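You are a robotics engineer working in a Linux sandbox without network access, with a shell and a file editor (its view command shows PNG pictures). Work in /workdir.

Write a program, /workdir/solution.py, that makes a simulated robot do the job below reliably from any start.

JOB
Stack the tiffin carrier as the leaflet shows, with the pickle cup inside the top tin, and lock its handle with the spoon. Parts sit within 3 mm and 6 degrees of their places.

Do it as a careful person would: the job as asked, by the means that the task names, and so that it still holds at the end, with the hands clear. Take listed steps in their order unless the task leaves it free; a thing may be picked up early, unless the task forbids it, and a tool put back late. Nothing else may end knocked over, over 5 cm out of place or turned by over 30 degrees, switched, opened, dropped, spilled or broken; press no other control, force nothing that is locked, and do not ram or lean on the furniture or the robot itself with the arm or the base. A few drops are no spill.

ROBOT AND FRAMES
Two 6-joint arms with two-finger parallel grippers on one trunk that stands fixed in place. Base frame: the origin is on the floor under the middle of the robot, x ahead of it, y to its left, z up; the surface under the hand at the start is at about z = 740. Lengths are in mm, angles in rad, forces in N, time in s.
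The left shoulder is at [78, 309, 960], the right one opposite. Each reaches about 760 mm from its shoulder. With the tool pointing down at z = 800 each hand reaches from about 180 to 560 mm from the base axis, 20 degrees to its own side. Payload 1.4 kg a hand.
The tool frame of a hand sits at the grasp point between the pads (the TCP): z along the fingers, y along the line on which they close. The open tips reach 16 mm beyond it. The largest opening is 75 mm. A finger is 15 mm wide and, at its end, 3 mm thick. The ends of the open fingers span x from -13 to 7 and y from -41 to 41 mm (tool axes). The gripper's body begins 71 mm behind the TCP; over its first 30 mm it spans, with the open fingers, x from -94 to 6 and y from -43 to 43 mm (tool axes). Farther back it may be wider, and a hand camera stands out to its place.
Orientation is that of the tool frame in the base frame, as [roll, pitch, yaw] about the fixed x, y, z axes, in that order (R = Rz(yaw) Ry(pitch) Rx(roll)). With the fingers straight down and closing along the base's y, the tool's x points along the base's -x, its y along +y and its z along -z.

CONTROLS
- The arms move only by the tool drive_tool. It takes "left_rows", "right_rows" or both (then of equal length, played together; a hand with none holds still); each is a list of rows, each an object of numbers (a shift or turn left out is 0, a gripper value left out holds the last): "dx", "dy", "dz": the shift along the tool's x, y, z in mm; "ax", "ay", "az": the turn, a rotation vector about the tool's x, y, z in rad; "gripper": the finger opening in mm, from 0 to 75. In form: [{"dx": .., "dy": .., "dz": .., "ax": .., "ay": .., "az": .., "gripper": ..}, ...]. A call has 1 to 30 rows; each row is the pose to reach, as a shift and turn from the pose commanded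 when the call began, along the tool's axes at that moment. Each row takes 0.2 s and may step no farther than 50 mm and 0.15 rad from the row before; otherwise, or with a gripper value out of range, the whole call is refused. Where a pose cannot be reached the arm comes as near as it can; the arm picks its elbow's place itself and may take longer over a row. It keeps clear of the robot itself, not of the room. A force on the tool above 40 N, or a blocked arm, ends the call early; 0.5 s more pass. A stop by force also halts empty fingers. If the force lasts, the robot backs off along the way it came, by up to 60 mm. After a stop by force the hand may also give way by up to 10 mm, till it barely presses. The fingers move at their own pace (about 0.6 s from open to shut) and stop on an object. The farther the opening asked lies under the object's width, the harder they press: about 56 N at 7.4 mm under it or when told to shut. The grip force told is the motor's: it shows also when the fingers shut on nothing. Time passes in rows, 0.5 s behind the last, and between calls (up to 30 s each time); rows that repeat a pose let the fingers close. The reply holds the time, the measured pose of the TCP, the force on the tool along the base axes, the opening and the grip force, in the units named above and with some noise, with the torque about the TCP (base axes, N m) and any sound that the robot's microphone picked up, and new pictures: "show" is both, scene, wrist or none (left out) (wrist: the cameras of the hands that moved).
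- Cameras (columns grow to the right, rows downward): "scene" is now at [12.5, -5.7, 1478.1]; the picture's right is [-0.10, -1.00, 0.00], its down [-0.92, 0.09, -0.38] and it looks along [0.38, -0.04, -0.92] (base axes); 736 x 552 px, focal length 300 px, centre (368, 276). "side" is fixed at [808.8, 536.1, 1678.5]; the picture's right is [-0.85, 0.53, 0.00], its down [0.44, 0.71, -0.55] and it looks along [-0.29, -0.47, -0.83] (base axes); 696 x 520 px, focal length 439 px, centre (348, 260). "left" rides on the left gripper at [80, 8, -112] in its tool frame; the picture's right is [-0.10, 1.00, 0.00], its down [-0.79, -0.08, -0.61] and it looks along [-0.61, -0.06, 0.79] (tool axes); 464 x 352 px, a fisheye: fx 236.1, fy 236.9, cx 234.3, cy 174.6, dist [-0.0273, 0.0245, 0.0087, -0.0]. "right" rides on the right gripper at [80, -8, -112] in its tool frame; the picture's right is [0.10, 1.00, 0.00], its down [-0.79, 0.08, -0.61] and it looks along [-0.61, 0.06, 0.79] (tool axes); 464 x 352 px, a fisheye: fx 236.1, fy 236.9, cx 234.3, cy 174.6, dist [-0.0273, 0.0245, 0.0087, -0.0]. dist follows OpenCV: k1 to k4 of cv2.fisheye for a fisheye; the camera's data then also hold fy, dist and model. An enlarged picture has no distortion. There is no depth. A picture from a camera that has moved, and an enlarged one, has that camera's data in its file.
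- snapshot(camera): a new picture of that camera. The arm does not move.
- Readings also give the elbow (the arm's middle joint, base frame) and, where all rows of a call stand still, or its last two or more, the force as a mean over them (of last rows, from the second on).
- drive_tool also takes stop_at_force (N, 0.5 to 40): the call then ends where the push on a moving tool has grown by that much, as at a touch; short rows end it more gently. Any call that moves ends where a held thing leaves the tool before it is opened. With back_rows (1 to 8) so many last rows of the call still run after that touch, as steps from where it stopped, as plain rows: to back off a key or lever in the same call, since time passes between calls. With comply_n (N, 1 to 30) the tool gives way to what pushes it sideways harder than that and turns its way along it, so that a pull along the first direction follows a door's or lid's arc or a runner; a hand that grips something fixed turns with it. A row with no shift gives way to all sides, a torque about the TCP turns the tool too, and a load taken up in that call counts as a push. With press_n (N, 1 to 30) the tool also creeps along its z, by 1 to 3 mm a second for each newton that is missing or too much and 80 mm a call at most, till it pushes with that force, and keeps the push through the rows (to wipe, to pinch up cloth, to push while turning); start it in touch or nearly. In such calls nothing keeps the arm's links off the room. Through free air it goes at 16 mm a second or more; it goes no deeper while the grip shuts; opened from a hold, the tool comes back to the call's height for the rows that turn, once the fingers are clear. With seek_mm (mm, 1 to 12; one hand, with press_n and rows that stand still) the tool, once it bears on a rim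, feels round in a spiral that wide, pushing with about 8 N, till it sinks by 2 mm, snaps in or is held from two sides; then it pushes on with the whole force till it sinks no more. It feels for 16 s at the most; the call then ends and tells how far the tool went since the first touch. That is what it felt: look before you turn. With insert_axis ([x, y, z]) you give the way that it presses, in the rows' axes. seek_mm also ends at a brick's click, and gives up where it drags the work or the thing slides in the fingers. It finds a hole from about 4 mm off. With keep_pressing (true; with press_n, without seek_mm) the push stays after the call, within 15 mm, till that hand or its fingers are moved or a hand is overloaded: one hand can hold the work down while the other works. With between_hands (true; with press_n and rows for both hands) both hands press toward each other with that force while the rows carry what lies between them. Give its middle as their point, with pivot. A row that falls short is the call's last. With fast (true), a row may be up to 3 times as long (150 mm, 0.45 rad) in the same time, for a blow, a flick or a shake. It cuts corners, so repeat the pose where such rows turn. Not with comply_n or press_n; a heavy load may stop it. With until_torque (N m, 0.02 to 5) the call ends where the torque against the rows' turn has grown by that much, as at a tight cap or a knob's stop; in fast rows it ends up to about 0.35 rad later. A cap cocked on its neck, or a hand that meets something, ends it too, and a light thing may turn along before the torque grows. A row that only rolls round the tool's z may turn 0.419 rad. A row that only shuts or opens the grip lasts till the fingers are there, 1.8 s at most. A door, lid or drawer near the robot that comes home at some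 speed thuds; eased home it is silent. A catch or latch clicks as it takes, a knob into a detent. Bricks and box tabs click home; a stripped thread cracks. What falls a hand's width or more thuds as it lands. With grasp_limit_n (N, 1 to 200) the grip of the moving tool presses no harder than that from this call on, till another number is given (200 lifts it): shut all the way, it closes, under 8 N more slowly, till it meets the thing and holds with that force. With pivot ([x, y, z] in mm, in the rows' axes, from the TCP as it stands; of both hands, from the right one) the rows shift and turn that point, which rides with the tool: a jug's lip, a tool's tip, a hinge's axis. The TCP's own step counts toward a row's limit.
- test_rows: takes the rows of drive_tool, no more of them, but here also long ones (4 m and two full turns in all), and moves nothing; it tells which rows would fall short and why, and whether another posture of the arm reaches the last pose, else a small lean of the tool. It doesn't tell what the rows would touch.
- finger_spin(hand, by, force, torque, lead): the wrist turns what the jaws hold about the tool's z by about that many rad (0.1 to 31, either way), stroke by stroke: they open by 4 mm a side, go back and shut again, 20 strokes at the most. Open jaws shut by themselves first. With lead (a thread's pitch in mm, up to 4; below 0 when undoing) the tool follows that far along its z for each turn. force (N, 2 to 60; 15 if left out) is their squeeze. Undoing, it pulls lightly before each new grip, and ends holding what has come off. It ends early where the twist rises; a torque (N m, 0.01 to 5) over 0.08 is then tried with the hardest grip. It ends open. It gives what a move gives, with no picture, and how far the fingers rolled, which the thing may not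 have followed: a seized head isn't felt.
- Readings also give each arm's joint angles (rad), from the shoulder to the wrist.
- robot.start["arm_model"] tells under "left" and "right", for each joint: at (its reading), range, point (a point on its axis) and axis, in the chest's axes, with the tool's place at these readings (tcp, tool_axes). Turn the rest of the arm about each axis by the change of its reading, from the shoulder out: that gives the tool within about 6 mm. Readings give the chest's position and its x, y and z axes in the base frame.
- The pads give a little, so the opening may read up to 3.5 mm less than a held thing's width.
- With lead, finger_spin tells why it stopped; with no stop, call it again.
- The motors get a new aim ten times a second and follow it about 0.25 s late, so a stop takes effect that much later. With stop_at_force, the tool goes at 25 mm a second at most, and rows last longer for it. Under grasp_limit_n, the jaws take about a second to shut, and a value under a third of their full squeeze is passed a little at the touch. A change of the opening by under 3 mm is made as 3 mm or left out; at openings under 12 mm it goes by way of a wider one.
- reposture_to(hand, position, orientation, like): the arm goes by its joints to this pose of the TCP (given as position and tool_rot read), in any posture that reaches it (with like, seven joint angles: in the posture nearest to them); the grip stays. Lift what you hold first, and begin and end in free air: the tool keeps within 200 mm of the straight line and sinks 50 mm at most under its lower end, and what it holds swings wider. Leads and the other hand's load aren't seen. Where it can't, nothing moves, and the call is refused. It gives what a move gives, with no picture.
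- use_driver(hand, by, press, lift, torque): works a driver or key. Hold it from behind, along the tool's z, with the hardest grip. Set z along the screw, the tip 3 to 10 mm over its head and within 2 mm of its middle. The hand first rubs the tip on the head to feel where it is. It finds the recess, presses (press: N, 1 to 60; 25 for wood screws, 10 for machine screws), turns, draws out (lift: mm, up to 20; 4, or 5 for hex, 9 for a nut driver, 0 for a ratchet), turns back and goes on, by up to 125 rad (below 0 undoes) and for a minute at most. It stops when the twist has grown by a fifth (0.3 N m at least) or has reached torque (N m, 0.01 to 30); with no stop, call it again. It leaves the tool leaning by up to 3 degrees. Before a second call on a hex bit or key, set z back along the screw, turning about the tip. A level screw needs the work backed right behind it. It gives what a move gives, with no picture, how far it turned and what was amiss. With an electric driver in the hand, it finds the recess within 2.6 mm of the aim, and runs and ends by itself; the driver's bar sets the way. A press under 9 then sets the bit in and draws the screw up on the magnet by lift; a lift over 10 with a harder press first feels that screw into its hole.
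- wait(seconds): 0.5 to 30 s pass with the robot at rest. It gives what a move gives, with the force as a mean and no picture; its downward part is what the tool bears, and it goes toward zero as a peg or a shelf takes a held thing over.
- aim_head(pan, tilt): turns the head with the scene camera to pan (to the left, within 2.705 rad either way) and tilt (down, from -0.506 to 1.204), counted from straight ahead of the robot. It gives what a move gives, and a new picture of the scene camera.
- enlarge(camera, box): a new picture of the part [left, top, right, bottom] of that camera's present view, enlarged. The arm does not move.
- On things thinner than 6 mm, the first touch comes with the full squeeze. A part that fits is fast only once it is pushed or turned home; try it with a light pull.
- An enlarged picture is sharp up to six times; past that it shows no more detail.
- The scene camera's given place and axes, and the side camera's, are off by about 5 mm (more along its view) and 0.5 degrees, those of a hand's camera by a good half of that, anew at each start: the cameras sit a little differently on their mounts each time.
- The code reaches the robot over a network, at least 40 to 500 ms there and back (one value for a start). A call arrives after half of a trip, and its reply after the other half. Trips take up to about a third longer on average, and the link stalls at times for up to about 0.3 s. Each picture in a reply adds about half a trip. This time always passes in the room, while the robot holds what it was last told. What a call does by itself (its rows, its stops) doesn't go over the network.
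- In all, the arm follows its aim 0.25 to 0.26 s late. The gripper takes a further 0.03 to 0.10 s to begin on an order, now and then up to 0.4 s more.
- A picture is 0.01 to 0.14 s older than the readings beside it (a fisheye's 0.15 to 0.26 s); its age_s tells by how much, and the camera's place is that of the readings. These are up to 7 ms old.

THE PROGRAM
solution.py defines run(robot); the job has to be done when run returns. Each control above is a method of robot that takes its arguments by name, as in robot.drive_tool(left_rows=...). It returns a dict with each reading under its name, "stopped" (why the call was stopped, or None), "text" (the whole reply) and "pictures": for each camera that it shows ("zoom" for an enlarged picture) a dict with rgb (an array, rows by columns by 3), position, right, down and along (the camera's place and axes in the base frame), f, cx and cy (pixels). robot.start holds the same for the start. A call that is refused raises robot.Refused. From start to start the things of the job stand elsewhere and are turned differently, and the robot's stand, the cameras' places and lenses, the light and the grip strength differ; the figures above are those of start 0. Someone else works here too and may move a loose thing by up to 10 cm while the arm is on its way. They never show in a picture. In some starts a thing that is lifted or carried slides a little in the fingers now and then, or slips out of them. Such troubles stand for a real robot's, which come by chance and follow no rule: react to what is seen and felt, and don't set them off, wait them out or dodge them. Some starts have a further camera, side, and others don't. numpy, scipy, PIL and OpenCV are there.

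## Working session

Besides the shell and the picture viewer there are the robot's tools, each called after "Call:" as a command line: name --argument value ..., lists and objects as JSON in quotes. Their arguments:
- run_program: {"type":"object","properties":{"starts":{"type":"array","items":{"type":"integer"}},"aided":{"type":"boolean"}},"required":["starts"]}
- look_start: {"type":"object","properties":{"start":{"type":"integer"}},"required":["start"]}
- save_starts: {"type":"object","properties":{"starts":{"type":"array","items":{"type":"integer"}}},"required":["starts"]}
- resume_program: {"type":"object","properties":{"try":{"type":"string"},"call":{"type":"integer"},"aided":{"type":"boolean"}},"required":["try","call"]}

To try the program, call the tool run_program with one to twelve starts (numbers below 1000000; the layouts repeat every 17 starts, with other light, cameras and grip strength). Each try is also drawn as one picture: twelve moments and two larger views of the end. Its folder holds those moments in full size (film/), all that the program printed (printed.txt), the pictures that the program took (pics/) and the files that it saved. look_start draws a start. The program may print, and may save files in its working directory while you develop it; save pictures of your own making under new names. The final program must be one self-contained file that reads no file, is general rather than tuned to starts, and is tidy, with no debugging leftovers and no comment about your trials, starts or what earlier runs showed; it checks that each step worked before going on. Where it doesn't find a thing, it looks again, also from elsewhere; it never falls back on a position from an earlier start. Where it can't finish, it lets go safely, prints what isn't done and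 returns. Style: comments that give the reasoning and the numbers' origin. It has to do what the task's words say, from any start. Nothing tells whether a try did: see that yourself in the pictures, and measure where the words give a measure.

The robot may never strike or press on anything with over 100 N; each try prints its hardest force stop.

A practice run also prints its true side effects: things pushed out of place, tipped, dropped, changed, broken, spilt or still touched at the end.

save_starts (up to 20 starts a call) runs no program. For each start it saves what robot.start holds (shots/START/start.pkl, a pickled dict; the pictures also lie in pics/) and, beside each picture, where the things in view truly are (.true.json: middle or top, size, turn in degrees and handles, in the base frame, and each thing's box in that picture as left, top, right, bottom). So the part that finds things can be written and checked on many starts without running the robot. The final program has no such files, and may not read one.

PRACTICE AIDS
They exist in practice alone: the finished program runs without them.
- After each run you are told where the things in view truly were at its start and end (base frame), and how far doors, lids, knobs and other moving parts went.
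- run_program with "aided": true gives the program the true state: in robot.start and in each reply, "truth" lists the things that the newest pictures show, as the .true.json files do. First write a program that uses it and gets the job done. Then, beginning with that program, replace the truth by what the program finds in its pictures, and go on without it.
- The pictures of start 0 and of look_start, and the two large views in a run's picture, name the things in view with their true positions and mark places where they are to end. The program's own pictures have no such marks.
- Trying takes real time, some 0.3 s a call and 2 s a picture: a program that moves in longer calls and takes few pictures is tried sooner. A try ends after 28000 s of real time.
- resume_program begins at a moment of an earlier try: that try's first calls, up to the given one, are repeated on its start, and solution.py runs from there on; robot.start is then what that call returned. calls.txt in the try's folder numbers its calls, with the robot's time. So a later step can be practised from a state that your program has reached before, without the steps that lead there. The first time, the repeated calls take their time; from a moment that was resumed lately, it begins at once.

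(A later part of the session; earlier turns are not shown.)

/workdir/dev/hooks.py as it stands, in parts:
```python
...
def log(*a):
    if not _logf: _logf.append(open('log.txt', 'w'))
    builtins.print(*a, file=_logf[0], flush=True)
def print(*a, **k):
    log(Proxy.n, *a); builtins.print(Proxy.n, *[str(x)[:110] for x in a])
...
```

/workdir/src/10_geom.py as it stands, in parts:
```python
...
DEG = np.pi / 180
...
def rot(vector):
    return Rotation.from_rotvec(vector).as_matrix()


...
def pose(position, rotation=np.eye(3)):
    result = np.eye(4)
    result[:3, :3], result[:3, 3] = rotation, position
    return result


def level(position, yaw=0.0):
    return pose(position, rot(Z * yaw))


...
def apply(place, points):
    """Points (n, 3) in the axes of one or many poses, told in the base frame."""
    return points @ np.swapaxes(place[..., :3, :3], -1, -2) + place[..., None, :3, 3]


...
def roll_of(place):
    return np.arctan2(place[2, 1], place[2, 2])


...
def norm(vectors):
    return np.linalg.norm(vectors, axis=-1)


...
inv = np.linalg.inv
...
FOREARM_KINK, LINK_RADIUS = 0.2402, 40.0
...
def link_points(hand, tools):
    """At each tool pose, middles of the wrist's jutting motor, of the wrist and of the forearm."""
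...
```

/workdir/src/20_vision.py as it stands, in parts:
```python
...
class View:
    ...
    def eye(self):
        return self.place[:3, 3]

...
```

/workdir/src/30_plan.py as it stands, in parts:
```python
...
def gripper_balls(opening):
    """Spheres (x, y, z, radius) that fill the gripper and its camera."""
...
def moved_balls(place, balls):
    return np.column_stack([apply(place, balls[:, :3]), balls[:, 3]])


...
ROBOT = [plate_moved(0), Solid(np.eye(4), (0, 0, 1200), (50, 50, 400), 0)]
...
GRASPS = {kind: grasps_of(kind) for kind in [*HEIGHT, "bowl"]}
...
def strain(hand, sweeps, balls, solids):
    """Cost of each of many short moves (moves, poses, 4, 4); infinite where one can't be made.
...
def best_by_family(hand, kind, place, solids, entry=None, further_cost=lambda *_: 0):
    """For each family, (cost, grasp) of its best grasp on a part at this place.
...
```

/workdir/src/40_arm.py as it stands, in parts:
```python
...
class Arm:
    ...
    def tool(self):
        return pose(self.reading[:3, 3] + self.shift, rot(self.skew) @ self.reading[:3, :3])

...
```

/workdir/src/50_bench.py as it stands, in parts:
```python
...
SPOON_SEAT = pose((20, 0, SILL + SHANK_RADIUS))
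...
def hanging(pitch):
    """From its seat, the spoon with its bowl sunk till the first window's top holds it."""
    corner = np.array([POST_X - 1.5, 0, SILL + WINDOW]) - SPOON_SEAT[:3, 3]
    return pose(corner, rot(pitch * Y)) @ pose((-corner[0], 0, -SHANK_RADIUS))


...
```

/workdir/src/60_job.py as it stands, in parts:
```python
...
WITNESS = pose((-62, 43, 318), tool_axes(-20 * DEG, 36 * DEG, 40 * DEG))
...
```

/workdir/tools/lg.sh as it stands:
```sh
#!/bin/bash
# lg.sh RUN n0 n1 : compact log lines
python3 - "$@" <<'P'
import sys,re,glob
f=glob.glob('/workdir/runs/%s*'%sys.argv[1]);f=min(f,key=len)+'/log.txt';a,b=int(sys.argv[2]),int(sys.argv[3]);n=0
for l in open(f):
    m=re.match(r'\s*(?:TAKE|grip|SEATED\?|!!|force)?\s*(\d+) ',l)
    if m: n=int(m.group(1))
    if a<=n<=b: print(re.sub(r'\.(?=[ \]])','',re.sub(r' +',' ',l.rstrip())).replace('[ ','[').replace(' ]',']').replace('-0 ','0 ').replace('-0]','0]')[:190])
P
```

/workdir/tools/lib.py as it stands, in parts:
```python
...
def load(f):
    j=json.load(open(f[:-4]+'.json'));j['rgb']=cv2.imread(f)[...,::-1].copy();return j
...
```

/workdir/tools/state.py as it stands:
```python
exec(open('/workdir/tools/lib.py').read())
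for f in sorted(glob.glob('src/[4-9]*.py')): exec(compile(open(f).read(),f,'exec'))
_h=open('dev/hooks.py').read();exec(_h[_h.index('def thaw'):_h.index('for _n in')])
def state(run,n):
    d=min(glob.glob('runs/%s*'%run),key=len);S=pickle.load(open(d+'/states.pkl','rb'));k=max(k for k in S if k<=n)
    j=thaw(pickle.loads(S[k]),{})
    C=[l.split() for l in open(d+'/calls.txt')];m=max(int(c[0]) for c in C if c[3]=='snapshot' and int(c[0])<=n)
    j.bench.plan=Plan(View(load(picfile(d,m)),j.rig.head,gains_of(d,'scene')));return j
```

```bash
cd /workdir; sed -n '/^# ---.*arm\|^ARM_FOOT/,$p' src/10_geom.py; cat > tools/t_two.py <<'E'
exec(open('/workdir/tools/state.py').read())
def allballs(h,T,o): return np.vstack([moved_balls(T,gripper_balls(o)),np.pad(link_points(h,T[None])[0],((0,0),(0,1)),constant_values=LINK_RADIUS)])
for x,y in ((390,-50),(350,0),(420,0),(345,70)):
    F=level((x,y,740),np.arctan2(y,x-12)-np.pi/2);A=allballs('left',F@WITNESS,75);o=[]
    for g in GRASPS['bowl']:
        if g.family[0]==0:
            T=F@SPOON_SEAT@g.tool;B=allballs('right',T,27);D=norm(A[:,None,:3]-B[None,:,:3])-A[:,3:]-B[:,3];i,j=np.unravel_index(D.argmin(),D.shape)
            c=[strain('right',(F@SPOON_SEAT@P@g.tool@g.way_in)[None],gripper_balls(42),ROBOT)[0] for P in (np.eye(4),hanging(17*DEG)@pose(49*X,rot(15*DEG*X)))]
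            print((x,y),'lean %.0f gap %.0f'%(g.family[1]/DEG,D.min()),i-len(A),j-len(B),apply(inv(F),A[i:i+1,:3])[0].round(),apply(inv(F),B[j:j+1,:3])[0].round(),np.array(c))
E
python3 tools/t_two.py
```

```text
ARM_FOOT = {"left": np.array([60.0, 300.0, 960.0]), "right": np.array([60.0, -300.0, 960.0])}
SHOULDER_OUT, UPPER_ARM, FOREARM, WRIST_DROP = 20.0, 264.0, 252.24, 74.0
WRIST_IN_TOOL = np.array([-44.0, 0.0, -166.3])
FOREARM_KINK, LINK_RADIUS = 0.2402, 40.0
JOINT_LOW = np.array([-2.58, -1.536, 0.2, -1.536, -1.536, -2.059])  # bend 0 is singular
JOINT_HIGH = np.array([2.58, 2.059, 2.81, 1.536, 1.536, 2.059])


def joints_for(hand, tools):
    """Joint angles for one or many tool poses; too far away shows as bend 0."""
    axes = tools[..., :3, :3]
    wrist = tools[..., :3, 3] + axes @ WRIST_IN_TOOL - ARM_FOOT[hand]
    swing = np.arctan2(wrist[..., 1], wrist[..., 0])
    c, s = np.cos(swing)[..., None], np.sin(swing)[..., None]
    upright = axes @ FINGERS_DOWN
    outward = c * upright[..., 0, :] + s * upright[..., 1, :]
    sideways = c * upright[..., 1, :] - s * upright[..., 0, :]
    pitch = np.arctan2(outward[..., 2], upright[..., 2, 2])
    side = -np.arcsin(np.clip(sideways[..., 2], -1, 1))
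    roll = np.arctan2(sideways[..., 0], sideways[..., 1])
    out = norm(wrist[..., :2]) + WRIST_DROP * np.sin(pitch) - SHOULDER_OUT
    up = wrist[..., 2] + WRIST_DROP * np.cos(pitch)
    cosine = (out**2 + up**2 - UPPER_ARM**2 - FOREARM**2) / (2 * UPPER_ARM * FOREARM)
    bend = np.arccos(np.clip(cosine, -1, 1))
    shoulder = np.arctan2(out, up) - np.arctan2(
        FOREARM * np.sin(bend), UPPER_ARM + FOREARM * np.cos(bend))
    wrist_pitch = pitch - shoulder - bend - FOREARM_KINK + np.pi
    return np.stack([swing, shoulder, bend, wrist_pitch, side, roll], axis=-1)


def tools_at(hand, joints):
    """Tool poses for rows of joint angles."""
    swing, shoulder, bend, wrist_pitch, side, roll = np.atleast_2d(joints).T
    pitch = wrist_pitch + shoulder + bend + FOREARM_KINK - np.pi
    out = (SHOULDER_OUT + UPPER_ARM * np.sin(shoulder) + FOREARM * np.sin(shoulder + bend)
           - WRIST_DROP * np.sin(pitch))
    up = (UPPER_ARM * np.cos(shoulder) + FOREARM * np.cos(shoulder + bend)
          - WRIST_DROP * np.cos(pitch))
    wrist = ARM_FOOT[hand] + np.column_stack([out * np.cos(swing), out * np.sin(swing), up])
    axes = (rot(np.outer(swing, Z)) @ rot(np.outer(pitch, Y)) @ rot(np.outer(side, X))
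            @ rot(np.outer(roll, Z)) @ FINGERS_DOWN)
    tools = np.tile(np.eye(4), (len(swing), 1, 1))
    tools[:, :3, :3], tools[:, :3, 3] = axes, wrist - axes @ WRIST_IN_TOOL
    return tools


def link_points(hand, tools):
    """At each tool pose, middles of the wrist's jutting motor, of the wrist and of the forearm."""
    swing, shoulder, bend, wrist_pitch, *_ = joints_for(hand, tools).T[..., None]

    def along(angle):
        return np.sin(angle) * (np.cos(swing) * X + np.sin(swing) * Y) + np.cos(angle) * Z

    end = (ARM_FOOT[hand] + SHOULDER_OUT * along(np.pi / 2) + UPPER_ARM * along(shoulder)
           + FOREARM * along(shoulder + bend))
    wrist = apply(tools, WRIST_IN_TOOL[None])[:, 0]
    slope = shoulder + bend + FOREARM_KINK
    middles = [wrist + 60 * along(slope + wrist_pitch - np.pi / 2), wrist, (wrist + end) / 2]
    middles += [end - back * along(slope) for back in range(0, 250, 48)]
    return np.stack(middles, axis=1)


def joint_room(hand, tools):
    """How far (rad) the tightest joint is from its end at these poses."""
    joints = joints_for(hand, tools)
    return np.minimum(joints - JOINT_LOW, JOINT_HIGH - joints).min(axis=-1)

(390, -50) lean 0 gap 25 -104 -9 [-38.  71. 338.] [ 25.  47. 327.] [1.3 0. ]
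(390, -50) lean 10 gap 54 -104 -9 [-38.  71. 338.] [ 57.  49. 338.] [0.4 0. ]
(390, -50) lean 20 gap 87 -104 -9 [-38.  71. 338.] [ 91.  51. 343.] [0.1 0. ]
(390, -50) lean 30 gap 114 -105 -53 [-59.  14. 288.] [ 65.  26. 249.] [0. 0.]
(350, 0) lean 0 gap 24 -104 -9 [-38.  71. 338.] [ 24.  46. 327.] [1.3 0. ]
(350, 0) lean 10 gap 53 -104 -9 [-38.  71. 338.] [ 56.  48. 339.] [0.3 0. ]
(350, 0) lean 20 gap 86 -104 -9 [-38.  71. 338.] [ 89.  50. 344.] [0.1 0. ]
(350, 0) lean 30 gap 114 -105 -53 [-59.  14. 288.] [ 65.  26. 249.] [0. 0.]
(420, 0) lean 0 gap 28 -104 -9 [-38.  71. 338.] [ 29.  50. 327.] [inf  0.]
(420, 0) lean 10 gap 57 -104 -9 [-38.  71. 338.] [ 61.  52. 338.] [1.5 0. ]
(420, 0) lean 20 gap 90 -104 -9 [-38.  71. 338.] [ 94.  53. 342.] [0.4 0. ]
(420, 0) lean 30 gap 114 -105 -53 [-59.  14. 288.] [ 65.  26. 249.] [0.1 0. ]
(345, 70) lean 0 gap 27 -104 -9 [-38.  71. 338.] [ 28.  50. 327.] [inf  0.]
(345, 70) lean 10 gap 57 -104 -9 [-38.  71. 338.] [ 60.  51. 338.] [1.3 0. ]
(345, 70) lean 20 gap 90 -104 -9 [-38.  71. 338.] [ 93.  53. 342.] [0.4 0. ]
(345, 70) lean 30 gap 114 -105 -53 [-59.  14. 288.] [ 65.  26. 249.] [0.1 0. ]
```

```bash
cd /workdir; python3 - <<'E'
exec(open('/workdir/tools/state.py').read())
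for d in sorted(glob.glob('runs/04[34]*')):
    T=[l for l in open(d+'/log.txt') if l.startswith('TAKE') and 'spoon' in l and not l.rstrip().endswith(']')]
    if not T: continue
    n=int(T[0].split()[1]);L=pickle.load(open(d+'/log.pkl','rb'));e=[e for e in L if e['who']=='sight_part' and e['n']>n][0];P=e['guess']
    B=best_by_family('right','bowl',P,ROBOT,None,own_cost)
    print(d[5:],T[0].split('lean')[1].strip(),'y %.0f roll %.0f pitch %.0f'%(P[1,3],roll_of(P)/DEG,np.arcsin(P[2,0])/DEG),np.array([min([c for (r,l),(c,g) in B.items() if abs(l/DEG-k)<1],default=np.inf) for k in (0,10,20,30)]))
print(WITNESS[:3,:3]*100, apply(WITNESS,np.array([[80,8,-112.]])))
E
tools/lg.sh 044_start110 462 541 | grep -v "spoon_in_posts\|0.[012]./0.[012]" | cut -c1-230
```

```text
043_start72 30 cost 0.0 0 y -66 roll 15 pitch -15 [1.9 0.8 0.2 0. ]
043_start76 0 cost 2.0 0 y -66 roll 45 pitch -15 [ 2.  3. inf inf]
043_start78 30 cost 0.0 0 y -68 roll 15 pitch -15 [1.9 0.8 0.2 0. ]
043_start80 0 cost 2.1 0 y -68 roll 45 pitch -18 [2.1 4.4 inf inf]
043_start81 20 cost 0.9 0 y 4 roll 45 pitch -17 [1.9 1.  0.9 2.1]
043_start84 30 cost 0.0 0 y -71 roll 15 pitch -20 [1.9 0.8 0.2 0. ]
043_start86 0 cost 2.0 0 y -67 roll 45 pitch -17 [2.  2.8 inf inf]
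043_start91 30 cost 0.0 0 y -103 roll 15 pitch -21 [1.9 0.8 0.2 0. ]
043_start93 0 cost 2.1 0 y -68 roll 45 pitch -17 [2.1 3.8 inf inf]
043_start95 30 cost 0.0 0 y -68 roll 15 pitch -16 [1.9 0.8 0.2 0. ]
044_start100 0 cost 2.2 0 y -100 roll 45 pitch -20 [2.2 5.1 inf inf]
044_start101 30 cost 0.0 0 y -70 roll 15 pitch -15 [1.9 0.8 0.2 0. ]
044_start102 30 cost 0.0 0 y -67 roll 15 pitch -16 [1.9 0.8 0.2 0. ]
044_start103 30 cost 0.0 0 y -71 roll 15 pitch -16 [1.9 0.8 0.2 0. ]
044_start104 30 cost 0.0 0 y -57 roll 15 pitch -15 [1.9 0.8 0.2 0. ]
044_start106 30 cost 0.0 0 y -68 roll 15 pitch -16 [1.9 0.8 0.2 0. ]
044_start108 0 cost 2.2 0 y -118 roll 45 pitch -17 [2.2 3.7 inf inf]
044_start109 30 cost 0.0 0 y -64 roll 15 pitch -16 [1.9 0.8 0.2 0. ]
044_start97 0 cost 2.3 0 y -69 roll 45 pitch -20 [2.3 inf inf inf]
044_start98 20 cost 1.0 0 y -1 roll 45 pitch -18 [1.9 1.  1.  2.2]
[[-63.1  26.2  73. ]
 [ 63.2  72.   28.8]
 [-45.   64.3 -62. ]] [[-192.2   67.1  356.5]]
 463 examine spoon 0.30/0.30 [612 861.9 744.5] t1.0 y-179 d[-16.8 -17.4 0] r[0 0 -1.4] F[2 -1 1] T 181 210 761 y-90 t15
 467 sight_part handle 0.87/0.57 [351.6 11.2 891.5] t0.5 y-92 d[0.4 11.5 3] r[0.3 -0.4 1.3] F[-2 -3 -2] T 354 2 888 y-94 t0
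 469 examine spoon on table 0.74/0.74 [180.1 202.6 768.6] t16.9 y-90 d[0.1 -6.4 7.6] r[-0.5 -1.9 0.2] F[-2 -3 -2] T 181 210 761 y-90 t15
TAKE 470 t=755 spoon right [179.6 208.5 761] -> [346.7 -69.7 899.2] lean 30 cost 3.5 [-15 -45 -52.5]
 grip 471 15 -> 15.4 shift [0 0 0] skew [0 0 0] sag [0 -0.1 -0.4 0.1 0.1 -0.1] F [1.6 -0.8 0.5]
 473 sight_part spoon on table 0.96/0.96 [173.6 222.1 769] t16.3 y-89 d[-6 13.6 8] r[2.2 -1.2 0.6] F[-4 -5 1] T 181 210 761 y-90 t15
 477 sight_part spoon on table 0.93/0.93 [180.2 210.2 763.7] t15.0 y-90 d[0.6 1.7 2.7] r[0.4 0 -0.4] F[-1 0 0] T 181 210 761 y-90 t15
 480 sight_part spoon on table 0.85/0.85 [179.5 207.8 761.4] t15.0 y-91 d[-0.1 -0.7 0.4] r[0.1 0 -1] F[2 3 0] T 181 209 761 y-91 t15
 482 sight_part spoon on table 0.83/0.83 [179.1 207.6 761.1] t15.2 y-90 d[-0.5 -1 0.1] r[0 -0.2 -0.6] F[2 3 0] T 181 207 761 y-91 t15
 484 sight_part spoon on table 0.84/0.84 [178.9 207.5 761] t14.9 y-90 d[-0.7 -1 0] r[0 0.1 -0.7] F[-1 -1 0] T 181 206 761 y-92 t15
 grip 485 0 -> 3.4 shift [8.1 -10.7 -9.7] skew [-2.7 1.3 2] sag [0.2 -1.7 -3.9 5.2 -1.8 0.8] F [-0.8 -1.7 0.8]
 488 sight_load spoon 0.77/0.36 [202.5 209.9 793.2] t12.6 y-97 d[7.2 2.7 3.5] r[4.3 2.6 -7.6] F[-2 0 -2] T 194 206 790 y-92 t13
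 in hand off [-5.1 -3.6 -4.8] [-0.7 -8.1 4.3]
 grip 491 75 -> 74.6 shift [0 0 0] skew [0 0 0] sag [-0.5 0.1 -1.6 0.3 -0.2 0.7] F [-0.7 -0.4 0]
 493 sight_part handle 0.73/0.73 [355 -1.9 891] t0.1 y-93 d[3.7 -1.5 2.5] r[-0.1 0 0.8] F[0 0 -2] T 354 2 888 y-94 t0
 495 sight_part handle 0.71/0.71 [351.2 -0.6 888.7] t0.1 y-93 d[0 -0.3 0.2] r[-0.1 0 0.1] F[-3 2 -2] T 354 2 888 y-94 t0
 496 sight_load spoon 0.93/0.44 [336.3 -217.3 902.8] t50.7 y-93 d[-0.5 0.6 -1.9] r[-0.7 1.4 0.4] F[-3 2 -2] T 333 -224 896 y-91 t50
 in hand off [-5 -3 -2.9] [-2.1 -7.4 4.5]
 497 watch spoon 0.75/0.47 [326.5 -224.4 902.7] t49.8 y-91 d[-9.9 -7.1 -0.1] r[-5.1 1.4 1.9] F[-3 2 -2] T 333 -224 896 y-91 t50
 499 sight_load spoon 0.87/0.40 [338 -186 900.9] t52.7 y-93 d[-0.2 -0.9 -0.8] r[-1.7 -0.3 0.2] F[2 -1 2] T 345 -185 893 y-93 t52
 in hand off [-3.9 -2.8 -2.5] [-2 -5.6 4.1]
 500 watch spoon 0.85/0.53 [338.3 -186.3 900.2] t51.0 y-93 d[0.3 -0.3 -0.7] r[1.6 1.6 -0.2] F[2 -1 2] T 345 -185 893 y-93 t52
 501 stereo spoon 0.77/0.50 [341.7 -187.7 894.4] t46.8 y-94 d[3.4 -1.4 -5.8] r[-1.1 4.2 -0.7] F[2 -1 2] T 345 -185 893 y-93 t52
 tip [67.1 3.1 -6.4] bowl [246 2.2 -1.5] rot [47 -1.6 0.4] shown 115
 501 watch frame 0.82/0.55 [350.6 -1 740.4] t0.1 y-94 d[0 -0.1 0] r[0 0 0] F[2 -1 2] T 353 2 740 y-94 t0
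 503 watch spoon 0.87/0.49 [338.4 -180.2 901.8] t51.7 y-94 d[-0.6 0 0.4] r[0 0.1 0] F[3 0 1] T 343 -178 899 y-93 t57
 504 stereo spoon 0.73/0.43 [339 -180.7 900.6] t51.7 y-94 d[0.6 -0.5 -1.1] r[0.2 0 0.1] F[3 0 1] T 342 -178 899 y-93 t57
 tip [60.1 -0.7 2.6] bowl [239.1 -0.2 2.6] rot [51.9 0.1 0.1] shown 105
 504 watch frame 0.83/0.55 [350.7 -1 740.4] t0.1 y-94 d[0 0.1 0] r[0 0 0] F[3 0 1] T 353 2 740 y-94 t0
 509 watch spoon 0.86/0.47 [339 -170.2 897.4] t52.2 y-93 d[-0.6 -2 0.3] r[2 -0.1 1.1] F[-1 -1 -1] T 343 -167 895 y-94 t58
 510 stereo spoon 0.75/0.40 [340.3 -170.8 895.2] t52.2 y-93 d[1.2 -0.6 -2.2] r[-1 0 -0.6] F[-1 -1 -1] T 343 -167 895 y-94 t58
 tip [50.3 -0.3 -3] bowl [229.3 0.5 -2.7] rot [52.3 0 0.3] shown 85
 510 watch frame 0.82/0.55 [350.8 0.2 740.4] t0.1 y-94 d[0.2 1.2 0] r[0 0 0] F[-1 -1 -1] T 354 3 740 y-94 t0
510 Trying again: the spoon doesn't line up with its place
 grip 521 15 -> 14.6 shift [8.1 -10.7 -9.7] skew [-2.7 1.3 2] sag [7 -8.3 4.3 -11.2 3.9 -6.7] F [0.1 0.8 0.1]
 !! 524 None ["right hand out of reach, approached as far as the arm can: row 2 (row 2: the arm would meet the robot's body; short by 39.0 mm and 0.0 rad)"]
524 Trying again: the right arm was stopped: out of reach
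 reposture 526 [180.1 203.7 882.4] [181.8, 203.0, 879.4] None
 528 examine frame 0.84/0.56 [350.8 0.1 740.5] t0.1 y-94 d[0 -0.1 0.1] r[0 0 0.1] F[-1 3 -2] T 354 3 740 y-94 t0
 grip 535 75 -> 74.9 shift [0 0 0] skew [0 0 0] sag [1.8 -2.1 1.1 -2.8 1 -1.7] F [-1.3 2 -1.8]
 537 sight_part handle 0.84/0.54 [352 12.8 891.7] t0.6 y-92 d[0.6 12 3.1] r[0.5 -0.4 1.2] F[-2 -3 -2] T 354 4 888 y-94 t0
 539 examine spoon on table 0.73/0.73 [178.6 187 786.4] t21.5 y-87 d[1.6 -16 25.4] r[-1.5 -6.5 0.7] F[-2 -3 -2] T 178 205 763 y-87 t15
TAKE 540 t=896 spoon right [176.8 206.6 761] -> [346.8 -68.6 899.3] lean 30 cost 5.4 [-15 -45 -52.5]
 grip 541 15 -> 15.1 shift [0 0 0] skew [0 0 0] sag [0.4 -0.5 0.3 -0.7 0.2 -0.4] F [1.5 0.2 -0.3]
```

```bash
cd /workdir; ls; wc -l src/*
```

```text
bak
dev
exp
mk.sh
pics
runs
shots
solution.py
src
start0
tools
var
view
   176 src/10_geom.py
   591 src/20_vision.py
   359 src/30_plan.py
   232 src/40_arm.py
   319 src/50_bench.py
   655 src/60_job.py
  2332 total
```

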